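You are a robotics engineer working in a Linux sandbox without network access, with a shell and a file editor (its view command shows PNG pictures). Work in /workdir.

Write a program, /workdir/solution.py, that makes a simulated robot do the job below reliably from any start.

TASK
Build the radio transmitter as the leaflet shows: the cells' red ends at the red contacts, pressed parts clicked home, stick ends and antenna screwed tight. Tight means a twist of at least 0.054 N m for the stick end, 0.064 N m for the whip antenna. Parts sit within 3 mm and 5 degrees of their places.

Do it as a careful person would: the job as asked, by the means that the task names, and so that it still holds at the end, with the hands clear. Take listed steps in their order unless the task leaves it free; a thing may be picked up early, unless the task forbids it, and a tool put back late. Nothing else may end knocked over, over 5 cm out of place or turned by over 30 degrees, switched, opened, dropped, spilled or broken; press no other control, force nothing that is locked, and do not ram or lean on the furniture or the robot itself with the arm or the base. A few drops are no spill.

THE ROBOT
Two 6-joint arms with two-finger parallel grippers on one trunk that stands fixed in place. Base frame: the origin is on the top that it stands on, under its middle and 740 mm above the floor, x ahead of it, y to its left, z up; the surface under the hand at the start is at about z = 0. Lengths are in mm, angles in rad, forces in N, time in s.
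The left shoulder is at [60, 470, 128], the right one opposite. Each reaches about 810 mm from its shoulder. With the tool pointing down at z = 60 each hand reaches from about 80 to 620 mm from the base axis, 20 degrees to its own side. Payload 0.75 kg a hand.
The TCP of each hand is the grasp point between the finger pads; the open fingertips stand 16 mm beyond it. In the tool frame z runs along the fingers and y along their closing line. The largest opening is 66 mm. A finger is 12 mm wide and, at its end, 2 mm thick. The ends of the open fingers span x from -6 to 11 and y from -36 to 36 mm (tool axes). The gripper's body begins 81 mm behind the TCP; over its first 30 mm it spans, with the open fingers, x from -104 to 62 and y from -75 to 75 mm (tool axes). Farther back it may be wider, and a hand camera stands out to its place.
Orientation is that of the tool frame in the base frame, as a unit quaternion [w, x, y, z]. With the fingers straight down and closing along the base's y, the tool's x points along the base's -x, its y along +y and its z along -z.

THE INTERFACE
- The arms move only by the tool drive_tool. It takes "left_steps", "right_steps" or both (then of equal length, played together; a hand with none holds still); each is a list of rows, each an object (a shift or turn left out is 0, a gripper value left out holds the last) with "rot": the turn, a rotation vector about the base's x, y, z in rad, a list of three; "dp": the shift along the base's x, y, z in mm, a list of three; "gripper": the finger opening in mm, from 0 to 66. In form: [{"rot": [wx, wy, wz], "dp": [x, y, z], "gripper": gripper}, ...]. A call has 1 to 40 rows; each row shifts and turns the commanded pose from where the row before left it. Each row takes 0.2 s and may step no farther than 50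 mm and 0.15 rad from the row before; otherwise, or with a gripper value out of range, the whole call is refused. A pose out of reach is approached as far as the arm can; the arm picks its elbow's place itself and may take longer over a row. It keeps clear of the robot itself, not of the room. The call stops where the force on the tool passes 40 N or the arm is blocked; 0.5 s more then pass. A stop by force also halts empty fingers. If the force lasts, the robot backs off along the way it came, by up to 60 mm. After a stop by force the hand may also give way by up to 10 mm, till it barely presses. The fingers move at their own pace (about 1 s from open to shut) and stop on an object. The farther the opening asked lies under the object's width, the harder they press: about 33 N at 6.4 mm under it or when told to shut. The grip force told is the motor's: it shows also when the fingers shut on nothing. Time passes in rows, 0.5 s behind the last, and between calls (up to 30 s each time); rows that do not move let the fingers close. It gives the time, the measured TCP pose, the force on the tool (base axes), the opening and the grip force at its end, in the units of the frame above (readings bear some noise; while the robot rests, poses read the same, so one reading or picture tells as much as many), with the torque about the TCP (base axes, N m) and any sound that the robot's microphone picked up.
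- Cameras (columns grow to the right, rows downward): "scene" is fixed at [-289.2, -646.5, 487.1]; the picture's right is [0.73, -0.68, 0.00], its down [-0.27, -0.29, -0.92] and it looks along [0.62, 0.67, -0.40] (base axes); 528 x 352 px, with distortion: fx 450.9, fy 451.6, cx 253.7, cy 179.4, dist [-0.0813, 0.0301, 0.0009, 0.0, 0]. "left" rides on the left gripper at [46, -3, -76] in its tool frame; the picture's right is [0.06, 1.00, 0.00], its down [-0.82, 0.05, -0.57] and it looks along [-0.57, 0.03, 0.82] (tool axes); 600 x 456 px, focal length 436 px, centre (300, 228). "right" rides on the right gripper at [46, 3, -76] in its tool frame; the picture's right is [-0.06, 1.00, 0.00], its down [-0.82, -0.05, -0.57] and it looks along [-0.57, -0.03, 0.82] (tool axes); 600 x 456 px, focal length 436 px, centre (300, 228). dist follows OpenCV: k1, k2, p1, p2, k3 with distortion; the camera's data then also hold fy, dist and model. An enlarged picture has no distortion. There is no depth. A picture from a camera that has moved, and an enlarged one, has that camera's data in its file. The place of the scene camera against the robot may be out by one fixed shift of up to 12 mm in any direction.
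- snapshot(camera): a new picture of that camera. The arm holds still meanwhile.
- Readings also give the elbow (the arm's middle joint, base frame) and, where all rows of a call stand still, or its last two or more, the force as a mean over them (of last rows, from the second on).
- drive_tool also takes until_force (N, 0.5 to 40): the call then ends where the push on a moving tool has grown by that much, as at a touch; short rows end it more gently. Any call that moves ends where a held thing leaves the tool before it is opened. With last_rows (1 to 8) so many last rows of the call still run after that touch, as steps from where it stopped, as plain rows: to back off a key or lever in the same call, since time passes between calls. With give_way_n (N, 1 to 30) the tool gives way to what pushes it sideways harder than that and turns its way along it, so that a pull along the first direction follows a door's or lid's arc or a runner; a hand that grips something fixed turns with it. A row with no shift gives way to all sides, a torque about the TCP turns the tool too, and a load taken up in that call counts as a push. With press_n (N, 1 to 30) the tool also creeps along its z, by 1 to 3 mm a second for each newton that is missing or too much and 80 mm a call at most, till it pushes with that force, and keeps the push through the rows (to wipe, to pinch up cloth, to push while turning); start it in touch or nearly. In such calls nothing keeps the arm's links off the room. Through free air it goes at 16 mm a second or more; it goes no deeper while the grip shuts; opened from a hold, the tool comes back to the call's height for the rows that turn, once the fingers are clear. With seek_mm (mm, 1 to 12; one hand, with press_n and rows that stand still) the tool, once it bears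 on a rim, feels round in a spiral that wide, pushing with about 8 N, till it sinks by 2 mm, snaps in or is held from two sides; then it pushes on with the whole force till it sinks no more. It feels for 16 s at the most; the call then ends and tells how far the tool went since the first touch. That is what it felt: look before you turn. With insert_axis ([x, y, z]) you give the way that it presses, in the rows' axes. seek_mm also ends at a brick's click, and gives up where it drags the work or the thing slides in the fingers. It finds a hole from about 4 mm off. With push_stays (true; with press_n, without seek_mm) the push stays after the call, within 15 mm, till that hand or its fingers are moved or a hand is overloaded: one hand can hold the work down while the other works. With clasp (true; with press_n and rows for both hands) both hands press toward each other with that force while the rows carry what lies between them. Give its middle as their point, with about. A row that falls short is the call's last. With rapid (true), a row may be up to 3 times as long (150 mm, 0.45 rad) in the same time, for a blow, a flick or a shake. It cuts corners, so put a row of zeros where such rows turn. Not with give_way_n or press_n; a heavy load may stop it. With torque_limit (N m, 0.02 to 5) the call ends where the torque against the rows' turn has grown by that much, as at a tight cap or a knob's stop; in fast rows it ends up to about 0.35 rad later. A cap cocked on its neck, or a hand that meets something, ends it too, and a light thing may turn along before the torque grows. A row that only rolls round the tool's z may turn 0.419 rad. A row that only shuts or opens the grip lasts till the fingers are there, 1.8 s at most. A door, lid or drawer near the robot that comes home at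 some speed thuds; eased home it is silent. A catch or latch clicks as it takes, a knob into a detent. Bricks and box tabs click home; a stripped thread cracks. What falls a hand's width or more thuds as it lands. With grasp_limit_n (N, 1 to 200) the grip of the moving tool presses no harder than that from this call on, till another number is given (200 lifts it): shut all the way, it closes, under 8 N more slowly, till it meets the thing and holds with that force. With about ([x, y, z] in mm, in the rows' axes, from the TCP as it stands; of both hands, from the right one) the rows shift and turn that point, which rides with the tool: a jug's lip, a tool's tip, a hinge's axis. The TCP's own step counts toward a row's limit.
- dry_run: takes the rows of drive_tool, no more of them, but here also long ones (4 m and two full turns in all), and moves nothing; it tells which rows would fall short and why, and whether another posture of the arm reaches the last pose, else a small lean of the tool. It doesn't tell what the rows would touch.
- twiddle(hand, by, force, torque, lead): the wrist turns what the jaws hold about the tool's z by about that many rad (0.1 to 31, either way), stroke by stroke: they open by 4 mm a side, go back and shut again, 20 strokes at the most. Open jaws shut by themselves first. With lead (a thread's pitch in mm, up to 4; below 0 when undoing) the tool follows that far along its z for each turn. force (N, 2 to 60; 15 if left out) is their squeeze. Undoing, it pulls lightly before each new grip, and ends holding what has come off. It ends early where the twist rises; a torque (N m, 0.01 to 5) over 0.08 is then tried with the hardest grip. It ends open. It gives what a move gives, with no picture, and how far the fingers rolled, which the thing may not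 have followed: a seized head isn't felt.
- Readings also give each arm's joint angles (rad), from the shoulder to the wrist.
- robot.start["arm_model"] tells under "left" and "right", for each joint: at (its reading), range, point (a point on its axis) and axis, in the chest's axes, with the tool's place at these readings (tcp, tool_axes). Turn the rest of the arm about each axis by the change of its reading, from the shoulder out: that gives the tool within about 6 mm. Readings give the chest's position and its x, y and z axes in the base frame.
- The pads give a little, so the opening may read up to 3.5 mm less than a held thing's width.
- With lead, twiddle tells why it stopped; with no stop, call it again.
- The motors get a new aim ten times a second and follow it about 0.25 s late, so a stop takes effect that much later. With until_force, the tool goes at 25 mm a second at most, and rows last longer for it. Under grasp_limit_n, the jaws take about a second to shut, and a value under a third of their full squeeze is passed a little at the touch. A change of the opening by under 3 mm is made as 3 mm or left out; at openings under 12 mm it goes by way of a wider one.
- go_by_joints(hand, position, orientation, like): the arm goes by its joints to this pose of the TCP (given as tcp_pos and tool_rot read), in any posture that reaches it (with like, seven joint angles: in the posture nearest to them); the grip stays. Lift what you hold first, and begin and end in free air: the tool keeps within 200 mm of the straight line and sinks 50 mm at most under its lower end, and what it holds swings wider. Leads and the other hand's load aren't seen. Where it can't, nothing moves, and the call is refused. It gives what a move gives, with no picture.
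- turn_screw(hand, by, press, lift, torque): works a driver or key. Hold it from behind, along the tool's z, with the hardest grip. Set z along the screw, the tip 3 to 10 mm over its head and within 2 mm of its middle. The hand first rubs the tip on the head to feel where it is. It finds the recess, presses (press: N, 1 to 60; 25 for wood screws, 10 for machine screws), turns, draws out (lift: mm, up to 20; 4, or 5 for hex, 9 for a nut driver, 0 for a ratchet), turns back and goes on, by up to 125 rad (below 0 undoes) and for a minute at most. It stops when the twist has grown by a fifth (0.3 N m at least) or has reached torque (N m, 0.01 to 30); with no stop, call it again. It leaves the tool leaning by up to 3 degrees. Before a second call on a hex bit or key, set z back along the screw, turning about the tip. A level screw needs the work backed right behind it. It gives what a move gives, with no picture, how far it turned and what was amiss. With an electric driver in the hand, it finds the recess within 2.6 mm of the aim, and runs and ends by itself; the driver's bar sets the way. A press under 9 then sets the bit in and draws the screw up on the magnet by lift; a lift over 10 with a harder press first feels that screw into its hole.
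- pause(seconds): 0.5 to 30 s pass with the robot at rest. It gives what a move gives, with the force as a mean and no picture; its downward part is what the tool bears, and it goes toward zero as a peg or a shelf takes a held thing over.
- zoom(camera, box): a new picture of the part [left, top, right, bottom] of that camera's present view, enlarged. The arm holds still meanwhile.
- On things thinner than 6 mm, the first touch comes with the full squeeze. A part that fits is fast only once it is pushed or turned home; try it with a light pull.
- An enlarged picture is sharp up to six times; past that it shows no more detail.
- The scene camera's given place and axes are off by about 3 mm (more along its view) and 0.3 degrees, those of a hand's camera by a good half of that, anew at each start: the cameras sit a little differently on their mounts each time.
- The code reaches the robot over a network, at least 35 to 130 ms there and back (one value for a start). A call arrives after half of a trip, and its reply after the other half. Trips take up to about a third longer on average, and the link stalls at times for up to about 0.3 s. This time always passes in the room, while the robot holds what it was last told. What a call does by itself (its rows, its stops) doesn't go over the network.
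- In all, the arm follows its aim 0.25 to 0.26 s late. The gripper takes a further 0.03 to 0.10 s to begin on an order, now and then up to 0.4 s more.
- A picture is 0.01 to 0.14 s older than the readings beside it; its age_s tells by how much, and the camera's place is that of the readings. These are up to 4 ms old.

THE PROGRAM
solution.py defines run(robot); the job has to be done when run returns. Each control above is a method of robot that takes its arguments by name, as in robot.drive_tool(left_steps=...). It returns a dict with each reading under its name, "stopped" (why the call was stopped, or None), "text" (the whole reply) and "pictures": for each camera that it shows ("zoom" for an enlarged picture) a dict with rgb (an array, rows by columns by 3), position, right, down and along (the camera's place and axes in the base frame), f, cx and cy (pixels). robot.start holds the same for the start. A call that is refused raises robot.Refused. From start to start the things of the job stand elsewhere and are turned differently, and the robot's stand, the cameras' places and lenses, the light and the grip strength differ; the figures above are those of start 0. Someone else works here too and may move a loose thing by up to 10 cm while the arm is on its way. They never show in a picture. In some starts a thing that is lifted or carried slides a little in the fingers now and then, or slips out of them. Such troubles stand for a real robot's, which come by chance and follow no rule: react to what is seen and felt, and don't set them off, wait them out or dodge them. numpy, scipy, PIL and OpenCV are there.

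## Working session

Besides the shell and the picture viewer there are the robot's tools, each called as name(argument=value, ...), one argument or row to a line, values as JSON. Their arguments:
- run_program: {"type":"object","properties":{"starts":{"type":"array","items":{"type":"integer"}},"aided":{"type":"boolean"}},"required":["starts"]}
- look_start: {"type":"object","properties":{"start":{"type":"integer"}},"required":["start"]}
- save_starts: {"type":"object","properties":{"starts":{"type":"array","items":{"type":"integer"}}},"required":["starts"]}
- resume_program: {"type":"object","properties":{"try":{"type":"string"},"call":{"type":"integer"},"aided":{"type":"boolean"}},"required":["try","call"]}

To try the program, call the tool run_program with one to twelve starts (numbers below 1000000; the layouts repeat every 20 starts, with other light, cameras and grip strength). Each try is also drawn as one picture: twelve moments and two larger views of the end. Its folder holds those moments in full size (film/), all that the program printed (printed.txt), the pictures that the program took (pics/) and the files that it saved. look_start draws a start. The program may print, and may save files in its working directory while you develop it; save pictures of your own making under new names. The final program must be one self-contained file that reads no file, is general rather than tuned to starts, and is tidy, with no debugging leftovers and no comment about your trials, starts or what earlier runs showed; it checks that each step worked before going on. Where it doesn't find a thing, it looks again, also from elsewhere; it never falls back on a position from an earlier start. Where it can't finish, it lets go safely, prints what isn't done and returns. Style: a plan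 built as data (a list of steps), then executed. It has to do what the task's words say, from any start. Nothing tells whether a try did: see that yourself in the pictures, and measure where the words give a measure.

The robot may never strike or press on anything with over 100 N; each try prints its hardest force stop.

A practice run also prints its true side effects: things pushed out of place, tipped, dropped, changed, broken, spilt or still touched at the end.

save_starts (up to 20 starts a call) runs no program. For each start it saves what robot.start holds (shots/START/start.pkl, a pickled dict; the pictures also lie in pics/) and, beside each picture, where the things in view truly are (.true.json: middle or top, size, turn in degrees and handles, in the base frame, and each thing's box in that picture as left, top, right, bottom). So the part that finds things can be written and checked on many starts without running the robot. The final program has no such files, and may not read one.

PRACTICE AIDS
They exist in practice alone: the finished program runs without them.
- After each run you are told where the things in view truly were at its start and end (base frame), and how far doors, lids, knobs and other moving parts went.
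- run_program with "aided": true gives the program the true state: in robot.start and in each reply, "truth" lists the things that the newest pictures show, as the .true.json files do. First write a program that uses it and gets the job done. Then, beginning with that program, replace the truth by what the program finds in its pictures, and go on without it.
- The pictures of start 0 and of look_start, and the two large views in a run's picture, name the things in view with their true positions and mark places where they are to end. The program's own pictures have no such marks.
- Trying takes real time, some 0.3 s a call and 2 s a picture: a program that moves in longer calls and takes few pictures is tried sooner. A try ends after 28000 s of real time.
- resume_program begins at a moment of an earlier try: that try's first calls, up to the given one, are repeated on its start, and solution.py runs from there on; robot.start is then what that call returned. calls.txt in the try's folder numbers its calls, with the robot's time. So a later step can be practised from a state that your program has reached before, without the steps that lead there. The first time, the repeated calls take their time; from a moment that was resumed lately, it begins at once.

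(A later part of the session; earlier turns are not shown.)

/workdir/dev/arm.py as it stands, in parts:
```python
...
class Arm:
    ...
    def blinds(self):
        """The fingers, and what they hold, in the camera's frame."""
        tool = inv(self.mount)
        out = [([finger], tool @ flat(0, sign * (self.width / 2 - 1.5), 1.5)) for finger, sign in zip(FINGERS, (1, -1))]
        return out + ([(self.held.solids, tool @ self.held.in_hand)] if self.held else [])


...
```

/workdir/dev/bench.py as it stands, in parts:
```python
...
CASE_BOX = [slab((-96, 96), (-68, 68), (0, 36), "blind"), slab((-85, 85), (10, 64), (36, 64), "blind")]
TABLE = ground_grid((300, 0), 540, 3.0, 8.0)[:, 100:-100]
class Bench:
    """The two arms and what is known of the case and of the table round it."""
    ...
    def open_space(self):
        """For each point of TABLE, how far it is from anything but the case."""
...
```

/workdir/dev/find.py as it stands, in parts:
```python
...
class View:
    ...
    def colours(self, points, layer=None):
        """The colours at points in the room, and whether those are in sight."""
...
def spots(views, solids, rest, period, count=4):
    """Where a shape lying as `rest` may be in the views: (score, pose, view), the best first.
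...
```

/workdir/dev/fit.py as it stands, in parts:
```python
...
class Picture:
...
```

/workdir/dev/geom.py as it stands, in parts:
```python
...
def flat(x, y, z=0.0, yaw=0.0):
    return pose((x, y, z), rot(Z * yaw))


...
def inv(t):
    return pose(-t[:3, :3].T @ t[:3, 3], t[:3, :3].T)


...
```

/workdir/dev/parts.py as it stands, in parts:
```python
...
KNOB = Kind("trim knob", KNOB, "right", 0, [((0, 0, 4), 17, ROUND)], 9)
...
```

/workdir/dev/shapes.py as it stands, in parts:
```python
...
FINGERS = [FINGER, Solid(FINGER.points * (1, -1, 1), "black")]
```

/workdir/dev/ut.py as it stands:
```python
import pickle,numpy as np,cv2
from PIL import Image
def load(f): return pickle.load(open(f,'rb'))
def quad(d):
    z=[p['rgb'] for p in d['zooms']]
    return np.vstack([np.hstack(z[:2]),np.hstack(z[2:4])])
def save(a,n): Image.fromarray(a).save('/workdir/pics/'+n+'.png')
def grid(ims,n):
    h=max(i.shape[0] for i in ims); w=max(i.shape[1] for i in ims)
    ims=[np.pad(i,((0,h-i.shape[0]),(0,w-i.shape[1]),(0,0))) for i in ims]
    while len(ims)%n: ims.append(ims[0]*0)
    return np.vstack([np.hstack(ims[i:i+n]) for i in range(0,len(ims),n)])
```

```bash
cd /workdir/runs/016_start1; grep -v -E "study|   down|   pic" log.txt | sed 's/array//g; s/  */ /g' | cut -c1-330
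```

```text
case? left 0.36 0.82 346 [231.57 8.59 7.16]
case? right 0.37 0.85 364 [237.6 7.06 2.76]
case [236.74 -2.68 -0.24] -127.72
case goal 235.0 -10.0 230.02 12.05 4.2
case grasp 0.14 left [-25. 64.5 35. ] [-1. 0. 0.]
hover [7. 7.] 0.73 266 [-0.17 0.17 -0.35 -0.01 0.1 -0.03] [236.57 -2.51 -0.59] [ -0.12 0.05 -127.76]
gripped 2.5 3 [ 1.3 -1.8 5. ]
set down [ 1.56 0.19 -1.19 -0.37 -0.26 -0.33] [-0.3 1.5 0.2] stopped in row 11 (left hand): the force on the tool changed by as much as was asked; the commanded pose now lies on the row's line, as far along as the tool got
case? left 0.45 0.86 345 [237.29 -9.18 0.62]
case? right 0.43 0.86 365 [237.75 -9.54 0.02]
case [237.51 -9.36 -0.3 ] -130.3 [0.66 0.3 1.57 0.37 0.26 0.04]
===== cell 97.24
inspect cell [ 189.17 -277.66 3. ] [(0.8, 99, ([ 188.02, -278.14, 3.65])), (0.24, 21, ([ 195.14, -332.37, 3.01]))]
choose -0.36 17.7 [-3. -0. 20.] [1. 0. 0.] [1. 0. 0.] pick alone 0.14
stage 0.7 [ 96. -270. 0.]
hover [7. 2.95] 0.94 147 [-0.65 0.57 0.44 0.22 0.63 -0.13] [ 187.41 -277.56 4.1 ] [ 0.42 1.48 -80.52]
gripped 16.7 17.7 [2.3 1.6 3.9]
set down [ 0.69 1.22 -1.81 0.27 -0.16 -0.26] [0.8 0.3 2.5] stopped in row 10 (right hand): the force on the tool changed by as much as was asked; the commanded pose now lies on the row's line, as far along as the tool got
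inspect cell [ 96.74 -268.54 -1.91] [(1.0, 99, ([ 96.3 , -271.88, -1.46])), (0.37, 23, ([ 152.07, -272.17, 1.44]))]
choose 0.16 17.7 [ 6.87 0. 18.76] [-0.97 0. 0.25] [1. 0. 0.] pick alone 0.31
hover [7. 7.] 0.99 141 [-0.28 0.45 0.93 0.67 -0.07 0.05] [ 96.02 -271.43 -0.53] [ 0.68 0.84 -0.34]
gripped 16.7 17.7 [ 0. -0.5 4.2]
in hand 0.74 88 [-0.01 -0.38 -1.21 -0.25 -0.71 -0.35] [ 1.9 -0.35 18.61] 16.7
sight 0.85 258 [-0.32 0.35 -0.12 0.08 0.11 0.04]
sight 0.78 183 [ 0. 0.01 0.16 0.06 -0.06 0.08]
press 6 [ 0. 0.67 4.67 0.13 0.22 -0.36] [-1.6 -3.2 9.8] 16.7 ["right joints allow a turn about the tool's z of: [5.76, -0.349]"] {}
press 12 [ 0.15 0.98 -0.27 0.22 0.26 -0.41] [-1.7 -6.3 13.2] 16.7 ["right joints allow a turn about the tool's z of: [5.76, -0.349]", 'heard: snap'] {}
press 18 [ 0.27 2.02 -0.91 0.6 0.02 -0.45] [-2. -7.2 17.6] 16.7 ["right joints allow a turn about the tool's z of: [5.76, -0.349]"] {}
press 25 [ 1.95 3.9 -5.13 1.37 -0.29 -0.57] [-3.4 -8.8 21.6] 16.7 ["right joints allow a turn about the tool's z of: [5.585, -0.349]"] {}
open ["right joints allow a turn about the tool's z of: [5.585, -0.349]"]
set 0.81 [-0.07 -0.45 0.35 0.06 -0.03 0.07] 0.81 [-1.33 -0.14 1.44 0.08 0.79 -0.43] [('round cell', [233.0, 48.0, 19.0], -130.0, [8.0, 30.0]), ('round cell', [207.0, -352.0, 18.0], 30.0, [4.0, 32.0])]
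===== cell 156.37
inspect cell [ 204.85 -354.75 3. ] [(0.88, 100, ([ 203.34, -352.96, 7.41])), (0.42, 24, ([ 251.22, -325.97, 3.54]))]
choose -0.32 17.7 [ 3. 0. 20.] [-1. 0. 0.] [1. 0. 0.] pick alone 0.14
stage 0.71 [ 330. -450. 0.]
hover [2.41 7. ] 0.7 94 [-0.84 -0.5 -0.19 -1.05 1.22 0.1 ] [ 202.5 -353.46 7.22] [-1.28 3.59 29.46]
gripped 16.7 17.7 [-1.9 -0.9 6.3]
set down [ 0.62 -1.43 -3.73 -0.09 -0.08 -0.04] [0.1 0.3 5.3] None
inspect cell [ 330.65 -451.45 -3.75] [(0.99, 90, ([ 329.94, -451.16, -2. ])), (0.2, 22, ([ 341.94, -482.63, 3.02]))]
choose 0.22 17.7 [ 3. 0. 20.] [-1. 0. 0.] [1. 0. 0.] pick alone 0.36
hover [7. 7.] 1.0 142 [-0.02 0.33 0.16 0.58 0.31 0. ] [ 329.77 -451.2 -1.85] [ 0.57 -0.71 157.54]
gripped 16.7 17.7 [3.1 1. 4.9]
in hand 0.81 99 [ 1.31 -0.31 -0.67 -0.32 -0.8 -0.14] [ 4.28 -0.41 18.93] 16.7
sight 0.82 251 [-0.65 -0.41 0.12 0.06 0.02 0.07]
sight 0.76 241 [ 0.04 0.19 0.35 -0. -0.03 0.02]
press 6 [ 0.04 0.22 5.05 -0.01 0.01 0.08] [-0.5 -2.6 8.5] 16.7 ["right joints allow a turn about the tool's z of: [5.76, -0.349]"] {}
press 12 [ 0.15 0.63 -0.15 0.37 -0.09 -0.15] [ 0.6 -2. 13.6] 16.7 ["right joints allow a turn about the tool's z of: [5.76, -0.349]", 'heard: snap'] {}
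press 18 [ 0.1 0.82 -0.91 0.56 -0.13 -0.14] [-0.7 -5.9 21.4] 16.7 ["right joints allow a turn about the tool's z of: [5.76, -0.349]"] {}
press 25 [ 1.08 1.98 -3.99 1.05 -0.37 -0.11] [-0.7 -7.1 22.8] 16.7 ["right joints allow a turn about the tool's z of: [5.76, -0.349]"] {}
open ["right joints allow a turn about the tool's z of: [5.76, -0.349]"]
set 0.75 [-0.43 -0.59 0.02 0.09 -0.06 0.24] 0.66 [-1.25 -0.31 0.45 0.08 -0.64 -0.35] [('round cell', [232.0, 48.0, 19.0], -130.0, [8.0, 30.0]), ('round cell', [179.0, -18.0, 19.0], -130.0, [8.0, 30.0])]
===== radio module 220.34
inspect radio module [209.71 188.83 3. ] [(0.98, 109, ([210.06, 188.94, 3.68])), (0.52, 29, ([145.4 , 178.24, 3.27]))]
choose 0.39 26.1 [ 0. -3. 23.5] [-0. 1. 0.] [-1. 0. 0.] pick alone 0.36
hover [7. 7.] 0.98 177 [ 0.41 -0.68 0.63 0.08 0.11 -0.11] [210.47 188.26 4.31] [ 0.49 0.17 49.13]
gripped 24.8 26.1 [-2.1 1. 1.5]
in hand 0.69 155 [-0.07 -0.65 -0.78 -0.44 1.21 -0.3 ] [ 2.96 -0.63 23.12] 24.8
sight 0.71 409 [-0.41 -1.19 -1. -0.13 0.06 0.25]
sight 0.99 421 [ 0.15 -0.19 0.25 -0.06 0.03 -0.05]
press 6 [-0.02 -0.35 -0.59 -0.18 -0.12 -0.3 ] [-1.2 1.5 12.3] 24.8 ["left joints allow a turn about the tool's z of: [3.491, -2.443]"] {}
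press 12 [-0.06 -0.43 -0.69 -0.24 -0.13 -0.19] [-1.6 1.1 14.2] 24.8 ["left joints allow a turn about the tool's z of: [3.491, -2.443]"] {}
press 18 [-0.1 -0.1 -1.56 -0.35 -0.15 -0.28] [-1.4 3.3 19.1] 24.8 ["left joints allow a turn about the tool's z of: [3.491, -2.443]", 'heard: snap'] {}
press 25 [ 0.04 -0.21 -1.68 -0.6 -0.25 -0.33] [-4.9 9.5 27.4] 24.8 ["left joints allow a turn about the tool's z of: [3.491, -2.443]"] {}
open ["left joints allow a turn about the tool's z of: [3.491, -2.443]"]
set 0.91 [-0.31 1.37 0.34 0.11 0.1 0.16] 0.94 [ 0.31 0.29 -1.24 -0.36 0.16 -0.35] [('radio module', [247.0, -18.0, 15.0], -129.0, [6.0, 24.0])]
===== red gimbal 262.45
inspect red gimbal [ 362.55 -190.77 3. ] [(0.88, 246, ([ 362.34, -191.47, 3.53])), (0.17, 46, ([ 390.52, -172.32, 3.03]))]
choose 0.38 45.8 [-3. -0. 27.] [1. 0. 0.] [1. 0. 0.] pick alone 0.35
hover [7. 7.] 0.8 320 [-0.09 0.32 0.1 -0.09 -0.91 0. ] [ 362.25 -191.15 3.63] [-0.24 -0.06 -1.87]
gripped 45.0 45.8 [0.7 1.4 5.2]
in hand 0.79 399 [ 0.46 -0.57 -1.14 0.59 0.43 0.33] [ 3.9 -0.48 24.94] 45.0
sight 0.72 192 [0.62 1.32 0.15 0.01 0.01 0.25]
sight 0.79 249 [-0.52 -0.07 0.53 0.11 0.19 0.01]
press 6 [ 0.5 0.26 -1.04 -0.01 -0.07 -0.26] [ 1.2 3.2 11.2] 45.0 ["right joints allow a turn about the tool's z of: [2.793, -3.142]"] {}
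press 12 [ 0.5 0.34 -1.1 0.06 -0.11 -0.14] [ 0.2 -2. 15.3] 45.0 ["right joints allow a turn about the tool's z of: [2.793, -3.142]"] {}
press 18 [ 0.49 0.67 -1.17 0.22 -0.17 -0.13] [-1.7 -3. 19.5] 45.0 ["right joints allow a turn about the tool's z of: [2.793, -3.316]"] {}
press 25 [ 0.28 0.75 -1.39 0.65 -0.37 -0.12] [-3.3 -7.5 26.9] 45.0 ["right joints allow a turn about the tool's z of: [2.793, -3.316]"] {}
open ["right joints allow a turn about the tool's z of: [2.793, -3.142]"]
set 0.82 [-0.06 0.41 0.04 0.07 0.16 -0.04] 0.7 [-0.8 -0.18 -0.95 0.12 -0.43 0.13] [('red gimbal', [282.0, 19.0, 28.0], 141.0, [6.0, 50.0])]
===== blue gimbal 308.06
inspect blue gimbal [ 359.55 -273.27 3. ] [(0.89, 221, ([ 359.71, -271.72, 3.8 ])), (0.1, 24, ([ 393.85, -267.72, 3.16]))]
choose 0.35 45.8 [-1.05 0. 27.24] [-0.97 0. -0.25] [-0. -1. 0.] pick alone 0.34
hover [7. 7.] 0.87 320 [ 0.73 0.27 -0.23 0.02 -0.37 0.05] [ 360.44 -271.45 3.58] [-0.07 0.4 -1.87]
gripped 45.0 45.8 [-2.5 -1.8 2.2]
in hand 0.71 299 [ 1.32 -0.35 1.95 -0.19 2.75 0.16] [ 5.9 -0.2 28.19] 45.0
sight 0.74 180 [-0.32 0.87 -0.59 0. -0.14 -0.01]
sight 0.74 213 [-0.04 0.09 -0.33 0.04 0.05 0.04]
press 6 [ 0.79 0.63 -0.22 0.3 0.52 0.1 ] [-0.7 -4.4 13.9] 45.0 ["right joints allow a turn about the tool's z of: [4.538, -1.396]"] {}
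press 12 [ 0.72 0.83 -0.25 0.38 0.56 0.01] [-1.3 -3.6 14.6] 45.0 ["right joints allow a turn about the tool's z of: [4.538, -1.396]"] {}
press 18 [ 0.7 0.88 -0.15 0.51 0.59 -0.09] [-0.5 -6.4 19.6] 45.0 ["right joints allow a turn about the tool's z of: [4.538, -1.396]"] {}
press 25 [ 0.33 1.12 -0.29 0.73 0.68 -0.11] [ -3.1 -10.4 25.6] 45.0 ["right joints allow a turn about the tool's z of: [4.538, -1.396]"] {}
open ["right joints allow a turn about the tool's z of: [4.538, -1.396]", 'stops so far: 1, the hardest at 40 N', 'stopped in row 1 (right hand): the force on the tool passed its limit at 40 N (the readings are from after the stop); the commanded pose is now the measured one']
set 0.84 [ 0.04 -0.19 0.32 0.08 -0.04 -0.18] 0.73 [ 0.24 -0.9 -0.52 0.23 0.03 -0.23] [('blue gimbal', [219.0, -59.0, 28.0], 51.0, [6.0, 50.0])]
===== face plate 344.41
inspect face plate [305.27 259.56 11. ] [(0.97, 314, ([306.22, 258.6 , 13.41])), (0.43, 127, ([234.55, 252.78, 12.25]))]
choose 0.36 22 [-0. 6. 22.] [ 0. -1. 0.] [1. 0. 0.] pick alone 0.34
hover [7. 7.] 0.98 199 [-0.16 -0.19 -0.33 -0.13 0.06 -0.02] [306.07 258.42 13.08] [ -0.08 -0.06 -85.3 ]
gripped 23.2 22 [-0.9 0.7 6.5]
in hand 0.88 259 [ 0.29 -0.82 -0.08 0.17 0.13 -0.03] [ 5.44 -0.86 21.52] 23.2
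sight 1.0 35 [-0.06 -0.01 0.91 -0.02 -0.04 -0.01]
sight 0.54 37 [ 0.12 -0.46 0.24 0.01 0.02 0.4 ]
press 6 [ 0.54 -1.79 5.6 -0.51 0.07 0.15] [ 1. -2. 13.9] 23.2 ["left joints allow a turn about the tool's z of: [3.491, -2.443]", 'stops so far: 1, the hardest at 40 N'] {}
press 12 [ 0.63 -1.83 5.24 -0.61 0.02 0.16] [ 1.2 -0.2 12.9] 23.2 ["left joints allow a turn about the tool's z of: [3.491, -2.443]", 'stops so far: 1, the hardest at 40 N'] {}
press 18 [ 0.64 -1.78 4.57 -0.93 -0.2 0.27] [-1.7 4.9 19.2] 23.2 ["left joints allow a turn about the tool's z of: [3.491, -2.443]", 'stops so far: 1, the hardest at 40 N'] {}
press 25 [ 0.39 -1.72 3.84 -1.21 -0.32 0.24] [-4.1 9.6 25.6] 23.2 ["left joints allow a turn about the tool's z of: [3.491, -2.443]", 'stops so far: 1, the hardest at 40 N'] {}
open ["left joints allow a turn about the tool's z of: [3.491, -2.443]", 'heard: snap', 'stops so far: 1, the hardest at 40 N']
set 0.61 [ 0.28 -0.88 -0.25 0.03 0. -0.45] 0.99 [-0.75 -0.51 -0.51 0.34 -0.08 -0.5 ] [('face plate', [235.0, -8.0, 36.0], -129.0, [26.0, 46.0]), ('face plate tray', [265.0, 257.0, 7.0], -85.0, [0.0, 14.0])]
===== screen 386.24
inspect screen [188.82 295.22 3. ] [(0.8, 217, ([190.12, 294.29, 3.76])), (0.24, 52, ([174.33, 307.73, 1.03]))]
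choose 0.33 58 [ 0. -3. 21.5] [-0. 1. 0.] [-1. 0. 0.] pick alone 0.35
hover [4. 4.] 0.63 189 [-0.12 -0.29 0.34 0.34 -0.03 0.06] [190. 293.99 4.1 ] [-4.06 -4.32 94.64]
gripped 57.0 58 [ 0.2 -1.5 6.3]
in hand 0.87 331 [ 0.68 -0.88 -1.89 0.35 7.68 0.08] [ 3.96 -0.85 19.43] 57.0
sight 0.93 297 [ 0.51 -0.26 -0.24 -0.06 -0.06 -0.92]
sight 0.84 277 [-0.16 -0.21 0.04 -0.09 -0.04 -0.05]
press 6 [ 0.23 -0.75 0.35 -0.68 0. 0.05] [-0.7 2.4 15.1] 57.0 ["left joints allow a turn about the tool's z of: [3.665, -2.443]", 'stops so far: 1, the hardest at 40 N'] {}
press 12 [ 0.24 -0.8 0.31 -0.75 -0.01 0.05] [-1.2 1.9 14.1] 57.0 ["left joints allow a turn about the tool's z of: [3.665, -2.443]", 'stops so far: 1, the hardest at 40 N'] {}
press 18 [ 0.26 -0.8 0.11 -1.1 -0.19 -0.01] [-2. 5.9 20.7] 57.0 ["left joints allow a turn about the tool's z of: [3.665, -2.443]", 'stops so far: 1, the hardest at 40 N'] {}
press 25 [ 0.06 -0.74 0.11 -1.42 -0.28 0.03] [-3.6 10.9 27.2] 57.0 ["left joints allow a turn about the tool's z of: [3.665, -2.443]", 'stops so far: 1, the hardest at 40 N'] {}
open ["left joints allow a turn about the tool's z of: [3.491, -2.443]", 'stops so far: 1, the hardest at 40 N']
set 0.76 [ 0.3 0.25 0.03 -0.1 0.05 -0.09] 0.69 [ 0.28 -0.23 1.16 -0.72 0.13 0.06] [('screen', [208.0, 15.0, 40.0], -130.0, [34.0, 46.0])]
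===== trim knob 431.21
inspect trim knob [ 272.32 -315.73 3. ] [(1.0, 51, ([ 272.27, -314.57, 1.6 ]))]
choose 0.41 17 [ 2.77 1.15 20. ] [-0.92 -0.38 0. ] [-0.92 0.38 0. ] pick alone 0.36
hover [7. 7.] 0.8 78 [ 0.1 0.4 1.5 0.19 0.72 -0.6 ] [ 272.37 -314.17 3.11] [ 0.27 0.85 -0.3 ]
gripped 15.8 17 [0.2 0.7 4.6]
in hand 0.7 57 [-0.35 -0.44 0.49 -0.31 -1.47 0.03] [ 2.8 -0.38 20.24] 15.2
sight 0.86 134 [ 0.57 -0.55 -0.28 -0.03 0.04 -0.02]
sight 0.87 188 [ 0.02 0.27 -0.25 -0.02 0.03 0.04]
press 6 [ 0.2 1.34 0.51 0.55 -0.41 -0. ] [ 2.3 4.1 10.7] 15.2 ["right joints allow a turn about the tool's z of: [2.793, -3.142]", 'stops so far: 1, the hardest at 40 N'] {}
press 12 [ 0.72 1.8 0.27 0.73 -0.52 -0.08] [ 1.8 2.6 14.3] 14.9 ["right joints allow a turn about the tool's z of: [2.793, -3.142]", 'stops so far: 1, the hardest at 40 N'] {}
press 18 [ 0.65 1.65 -0.91 1.09 -0.72 -0.08] [-0.8 -1.5 18.8] 14.9 ["right joints allow a turn about the tool's z of: [2.793, -3.142]", 'heard: snap', 'stops so far: 1, the hardest at 40 N'] {}
press 25 [ 1.44 2.6 -2.99 1.71 -1.08 -0.1 ] [-1.3 -2.5 26.2] 15.2 ["right joints allow a turn about the tool's z of: [2.793, -3.142]", 'stops so far: 1, the hardest at 40 N'] {}
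open ["right joints allow a turn about the tool's z of: [2.793, -3.142]", 'stops so far: 1, the hardest at 40 N']
set 0.81 [ 0.22 0.11 -0.02 -0.03 0.02 0.15] 0.81 [-1.11 -0.51 0.1 0.35 0.14 -0. ] [('trim knob', [324.0, 16.0, 43.0], -18.0, [35.0, 50.0]), ('trim knob', [431.0, -348.0, 8.0], 24.0, [0.0, 15.0])]
===== trim knob 476.82
Traceback (most recent call last):
 File "solution.py", line 1199, in run
 arm,part=b.locate(kind); score,grasp,width,seat2=b.choose(arm,part,seat)
 ~~~~~~~~^^^^^^
 File "solution.py", line 1019, in locate
 raise Trouble("the %s is not to be seen" % kind.name)
<run_path>.Trouble: the trim knob is not to be seen
```

```bash
cd /workdir/runs/016_start1; ls o*.jpg | tr '\n' ' '; cat > /workdir/dev/sheet.py <<'E'
import sys,glob,cv2,numpy as np
from ut import grid
d=sys.argv[1]; n=int(sys.argv[2]); sc=float(sys.argv[3]); ims=[]
for k in sys.argv[4:]:
    for f in sorted(glob.glob(f'{d}/o{int(k):03d}_*.jpg') if k.isdigit() else glob.glob(f'{d}/{k}')):
        im=cv2.resize(cv2.imread(f),None,fx=sc,fy=sc,interpolation=cv2.INTER_AREA); cv2.putText(im,f.split('/')[-1][:-4],(4,14),0,.5,(0,0,255),1); ims.append(im)
cv2.imwrite('/workdir/pics/a.png',grid(ims,n))
E
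cd /workdir/dev; python3 sheet.py ../runs/016_start1 3 1 36 37 38 39 42 43
```

```text
o001_hover.jpg o002_inspect.jpg o003_hover.jpg o004_inspect.jpg o005_hover.jpg o006_hand.jpg o007_case.jpg o008_case.jpg o009_set.jpg o010_inspect.jpg o011_hover.jpg o012_inspect.jpg o013_hover.jpg o014_hand.jpg o015_case.jpg o016_case.jpg o017_set.jpg o018_inspect.jpg o019_hover.jpg o020_hand.jpg o021_case.jpg o022_case.jpg o023_set.jpg o024_inspect.jpg o025_hover.jpg o026_hand.jpg o027_case.jpg o028_case.jpg o029_set.jpg o030_inspect.jpg o031_hover.jpg o032_hand.jpg o033_case.jpg o034_case.jpg o035_set.jpg o036_inspect.jpg o037_hover.jpg o038_hand.jpg o039_case.jpg o040_case.jpg o041_set.jpg o042_inspect.jpg o043_hover.jpg o044_hand.jpg o045_case.jpg o046_case.jpg o047_set.jpg o048_inspect.jpg o049_hover.jpg o050_hand.jpg o051_case.jpg o052_case.jpg o053_set.jpg 
```

View /workdir/pics/a.png

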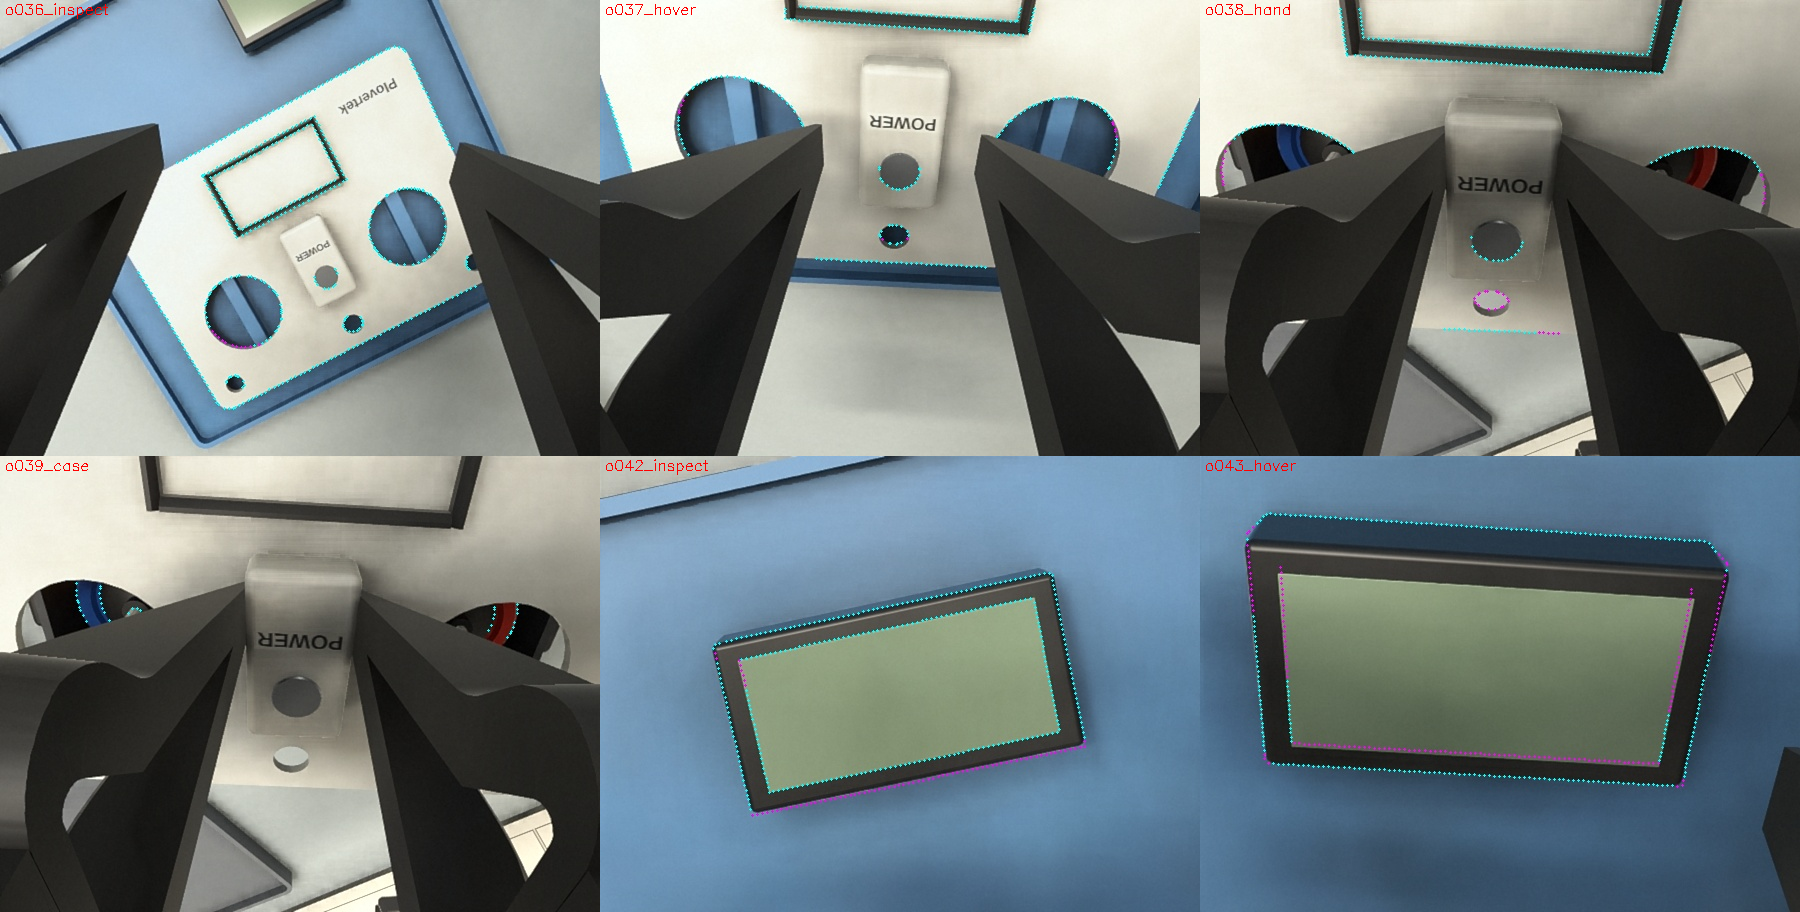

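View /workdir/pics/leaf_big.png

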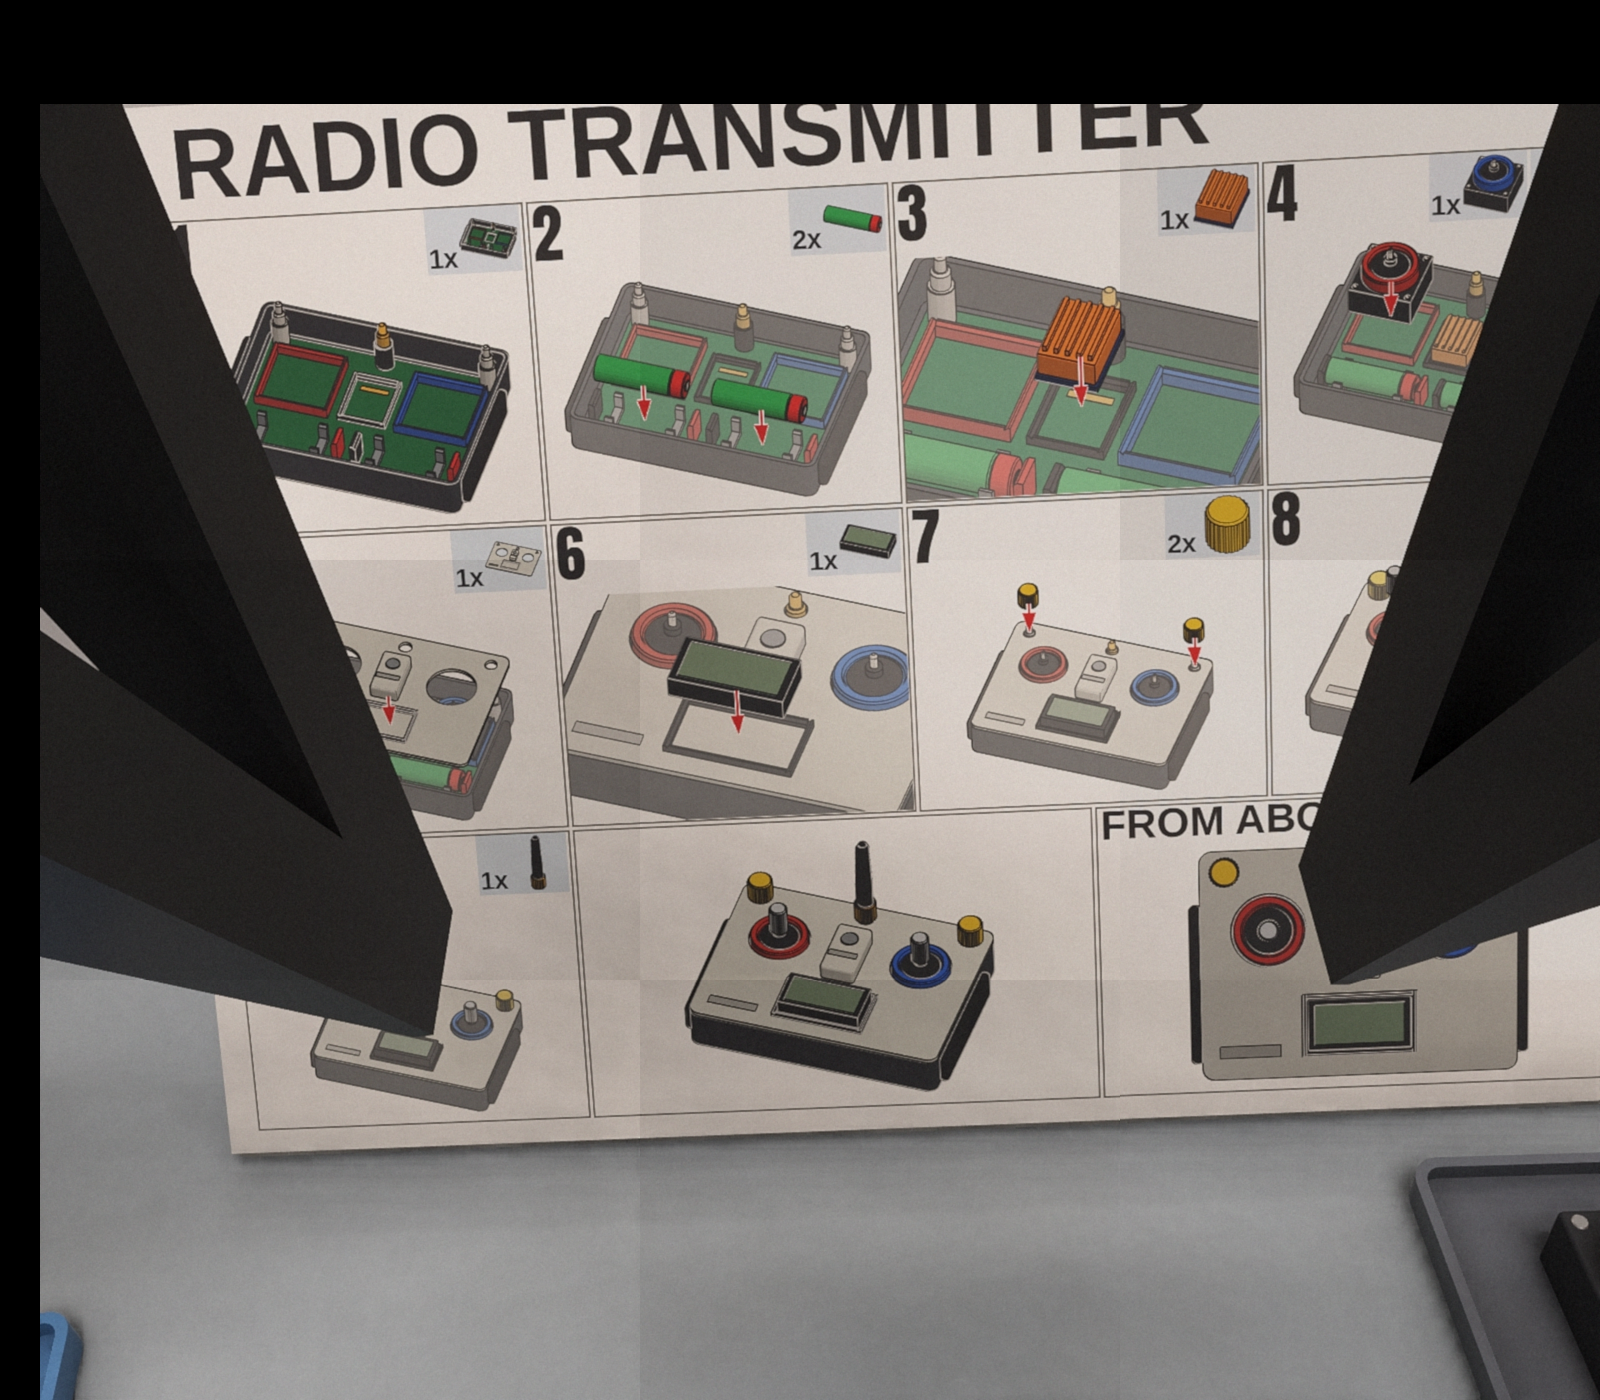

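```bash
cd /workdir/runs/016_start1; awk '/=====/{print} /in hand/{f=1} /press/{f=0} f&&/down/' log.txt | sed 's/  */ /g' | cut -c1-120; cd /workdir/dev; python3 sheet.py ../runs/016_start1 4 .75 6 8 14 16 20 22 26 28 32 34 40 46 48 49 50 52
```

```text
===== cell 97.24
 down 22 [ 0.46 1. 0.7 -0.15 -0.2 -0.04] [0.5 0.1 2.5]
 down 15 [ 0.49 0.17 0.72 -0.13 -0.21 -0.11] [-0.1 0.9 2.9]
 down 11 [ 0.79 -0.36 -0.97 -0.16 -0.36 -0.16] [-0.2 -2.6 2.2]
 down 9 [ 0.82 -0.21 -0.27 -0.03 -0.39 -0.12] [1.1 1.8 2. ]
 down 7.5 [ 0.73 -0.11 -0.08 0.02 0.17 -0.32] [-2.4 -6.7 0.9]
 down 5.5 [ 0.68 -0.17 1.79 -0.06 0.16 -0.21] [-1.7 -4.8 2.9]
===== cell 156.37
 down 22 [ 0.4 -0.18 -2.34 -0.42 0.19 0.33] [0.7 2.4 1.6]
 down 15 [ 0.74 -0.02 2.27 -0.09 0.09 0.42] [ 0.4 -0.2 1.9]
 down 11 [ 0.87 0.13 0.23 -0.06 0.08 0.42] [-0.6 0.6 2.4]
 down 9 [0.78 0.48 0.52 0.16 0.03 0.2 ] [1.1 1.4 2.1]
 down 7.5 [ 0.9 -0. -0.46 -0.05 0.02 0.14] [-0.1 -2. 3.4]
 down 5.5 [ 0.7 0.19 1.28 -0.03 -0.01 0.19] [ 0. -0.3 4. ]
===== radio module 220.34
 down 20 [-1.03 1.67 -8.09 0.8 0.22 -0.21] [ 3.1 -7.9 -0.5]
 down 13 [-0.69 0.56 0.05 0.57 0.13 -0.33] [-2.4 7.8 -1.2]
 down 9 [-0.57 0.2 4.45 0.5 0.11 -0.33] [-2.6 5.3 1. ]
 down 7 [ 0.38 -2.49 3.76 -0.1 -0.13 -0.51] [-0.7 -1. 3.5]
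 down 5.5 [-0.01 -0.05 -0.7 0.11 -0.12 -0.53] [ 0.7 -1. 3.2]
 down 3.5 [ 0.06 -0.09 1. 0.05 -0.14 -0.52] [ 0.4 -0.5 1.6]
===== red gimbal 262.45
 down 23 [ 0.13 -0.67 -1.52 -0.25 0.16 -0.2 ] [-1.6 -2.7 0.6]
 down 16 [ 0.58 0.41 1.17 -0.08 0.08 -0.2 ] [-0.4 0.3 2.4]
 down 12 [ 0.55 0.33 0.67 -0.14 0.11 -0.2 ] [0.6 1. 2.5]
 down 10 [ 0.23 -0.38 -1.3 -0.08 0.19 -0.27] [0.1 1.4 2.8]
 down 8.5 [ 0.58 -0.37 -0.61 -0.25 0.03 -0.27] [-0.1 0.4 1.8]
 down 6.5 [ 0.4 -0.38 1.12 -0.27 0.05 -0.26] [-0.8 -1.7 0.6]
===== blue gimbal 308.06
 down 23 [-1.56 1.61 0.83 0.04 0.02 -0.21] [0.2 0.7 3. ]
 down 16 [-0.01 -0.29 -1.4 0.16 0.44 -0.03] [-1. -0.8 1.8]
 down 12 [-0.13 -0.19 1.02 0.12 0.54 0.1 ] [0.6 0.8 3.1]
 down 10 [-0.02 -0.2 -0.24 0.11 0.55 0.05] [0.4 0.1 2.8]
 down 8.5 [ 0.58 -0.9 -0.78 -0.1 0.56 0.09] [-1.3 -1.6 2.7]
 down 6.5 [ 0.85 -0.17 0.77 0.03 0.5 0.01] [ 0.3 -0.5 2. ]
===== face plate 344.41
 down 28 [-0.65 -0.13 1.75 0.22 0.41 -0. ] [ 0.1 -1.4 2.7]
 down 21 [ 0.69 -0.33 0.05 0.2 0.42 -0.09] [ 0. -0.7 2.7]
 down 17 [ 0. 0.93 -0.65 0.3 0.46 -0.1 ] [ 0.5 -1.5 1.5]
 down 15 [-0.22 1.34 -1.47 0.59 0.57 -0.11] [-1.4 2.9 1.4]
 down 13.5 [ 0.95 -0.03 -0.59 0.03 0.27 0.15] [-1.2 3.1 0.1]
 down 11.5 [ 0.11 -0.34 1.4 0.03 0.26 0.22] [-0.9 1.9 1.8]
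===== screen 386.24
 down 19 [ -1.35 1.23 -12.19 1.02 0.93 -0.4 ] [ 3.4 -9.9 -2. ]
 down 12 [-1.41 1.83 -3.48 1.23 0.98 -0.36] [ 0.9 -1.3 -4.9]
 down 8 [-0.72 -0.02 3.06 0.93 0.88 -0.34] [-1. 1.1 -3.4]
 down 6 [ 0.15 -1.61 5.45 0.43 0.76 -0.31] [ 0.8 -3.6 -0.3]
 down 4.5 [ 1.3 -0.07 0.93 0.13 0.31 0.1 ] [ 1.9 -6.5 0.9]
 down 2.5 [0.88 0.16 0.81 0.04 0.2 0.16] [ 2.5 -4.9 1.7]
===== trim knob 431.21
 down 24 [ 0.91 -1.25 6.07 0.7 -0.48 -0.02] [-4.3 -7.6 -2.9]
 down 17 [ 1.74 0.39 6.24 1.23 -0.77 -0.01] [-0.2 1.1 2.4]
 down 13 [ 0.72 -0.96 -1.63 1.02 -0.65 0.01] [1.4 2.1 2.1]
 down 11 [ 0.71 -0.97 0.2 1.01 -0.64 -0.04] [-1.6 -3.1 1.2]
 down 9.5 [-0.4 -0.25 -1.68 0.09 -0.17 -0.07] [-3. -6.8 -0.1]
 down 7.5 [-0.51 0.16 0.14 0.08 -0.16 -0.16] [ -5.9 -12.9 -1.5]
===== trim knob 476.82
```

View /workdir/pics/a.png

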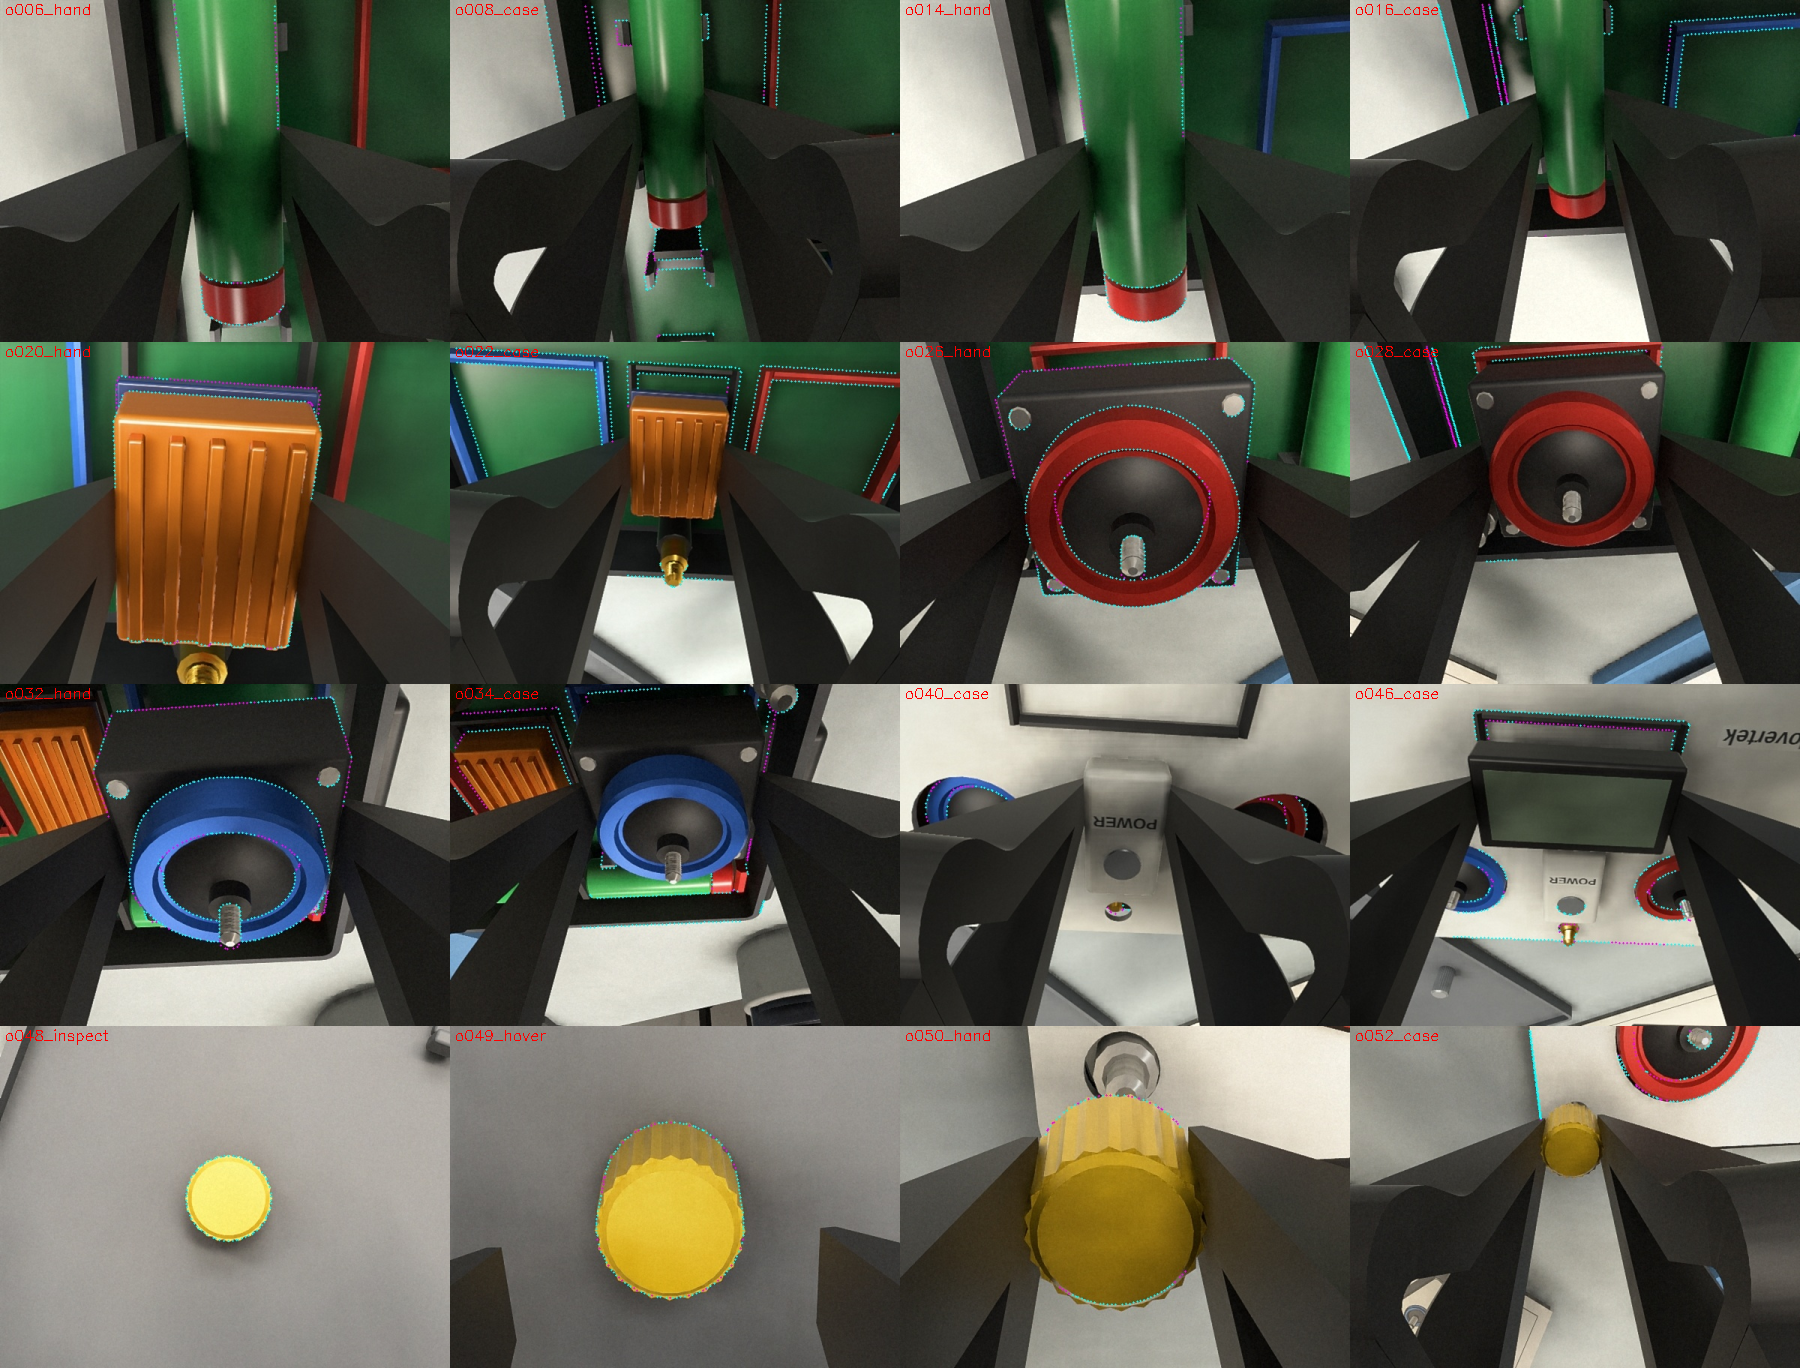

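```bash
cd /workdir/dev; cat > t_parts.py <<'E'
from bench import *
from dbg import *
import time,sys
class FA:
    def __init__(s,side,cal): s.side=side; s.bias,s.mount,s.read_mount=cal
class FV(View):
    eye=None
    def __init__(v,data,eye,arm,width=66):
        v.picture=Picture(data); v.eye=eye; v.arm=arm; v.data=data; v.blinds=[([f],inv(arm.mount)@flat(0,s*(width/2-1.5),1.5)) for f,s in zip(FINGERS,(1,-1))]
def loadviews(f):
    D=load(f); A={s:FA(s,D['cal'][s]) for s in D['cal']}; V=[FV(d,e,A[s]) for s,d,e in D['views']]
    for v in V: v.case=D['case']; v.blinds.append((CASE_BOX,inv(v.eye)@v.case))
    return D,V
E
cat > t2.py <<'E'
from t_parts import *
D,V=loadviews('../runs/016_start1/shots.pkl')
print([(round(s,2),a[:2,3]) for s,a,v in spots([v for v in V if v.arm.side=='right'],KNOB.solids,np.eye(4),0,6)])
b=Bench.__new__(Bench); b.views=V
seen=sum(v.colours(TABLE)[1].astype(int) for v in V)
im=np.dstack([np.uint8(np.clip(b.open_space()*8,0,255)),np.uint8(np.clip(seen*70,0,255)),np.uint8(seen*0)])
col=np.zeros(TABLE.shape); 
for v in V: c,k=v.colours(TABLE); col+=c*k[...,None]
col=np.uint8(col/np.maximum(seen,1)[...,None])
save(cv2.resize(np.vstack([im.transpose(1,0,2)[::-1,::-1],col.transpose(1,0,2)[::-1,::-1]]),None,fx=3,fy=3,interpolation=cv2.INTER_NEAREST),'a')
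E
python3 t2.py
```

```text
[(0.93, array([ 427.16, -353.65])), (0.85, array([ 272.45, -315.68])), (0.68, array([ 353.45, -339.68])), (0.66, array([ 192.95, -305.18])), (0.66, array([ 228.19, -340.41])), (0.65, array([ 413.45, -354.68]))]
```

View /workdir/pics/a.png

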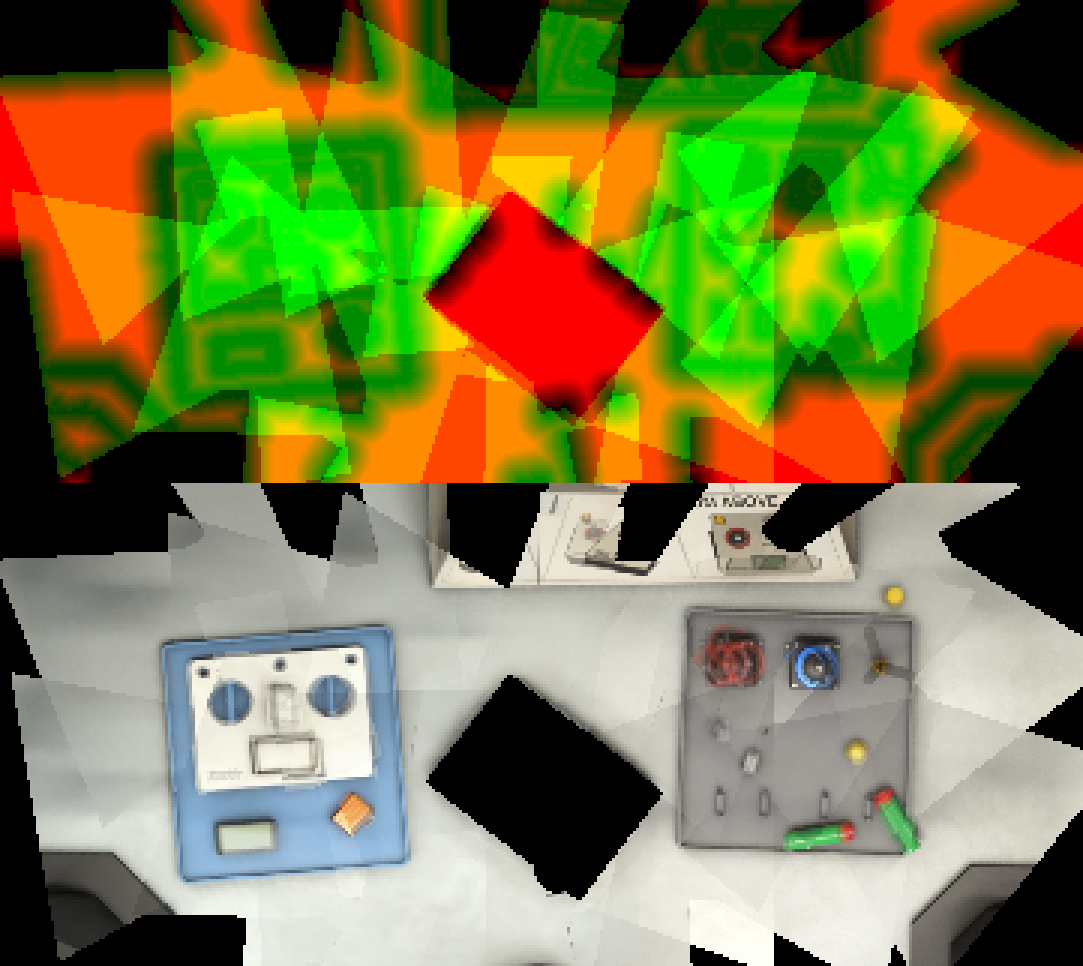

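```bash
cd /workdir/dev; cat > t2.py <<'E'
from dbg import *
ims=[]
for n in ('stickup0','stickup1','stickly0','stickly1','stickly2','stickly3','ant0','ant1'):
    d=load(f'../runs/005_start0/{n}.pkl'); z=d['zooms']; print(n,len(z),z[0]['f'],np.round(z[0]['position']))
    ims.append(cv2.resize(z[0]['rgb'] if len(z)<4 else cv2.resize(quad(d),(600,456),interpolation=cv2.INTER_AREA),None,fx=.75,fy=.75,interpolation=cv2.INTER_AREA))
save(grid(ims,4),'a')
E
python3 t2.py
```

```text
stickup0 1 1599.0 [ 324. -180.  184.]
stickup1 1 1955.1 [ 151. -183.  145.]
stickly0 1 1599.0 [ 338. -227.  188.]
stickly1 1 1955.1 [315. -60. 141.]
stickly2 1 2133.2 [ 368. -416.  153.]
stickly3 1 1955.1 [ 169. -254.  143.]
ant0 1 977.5 [ 391. -342.  255.]
ant1 1 1066.6 [ 398. -156.  183.]
```

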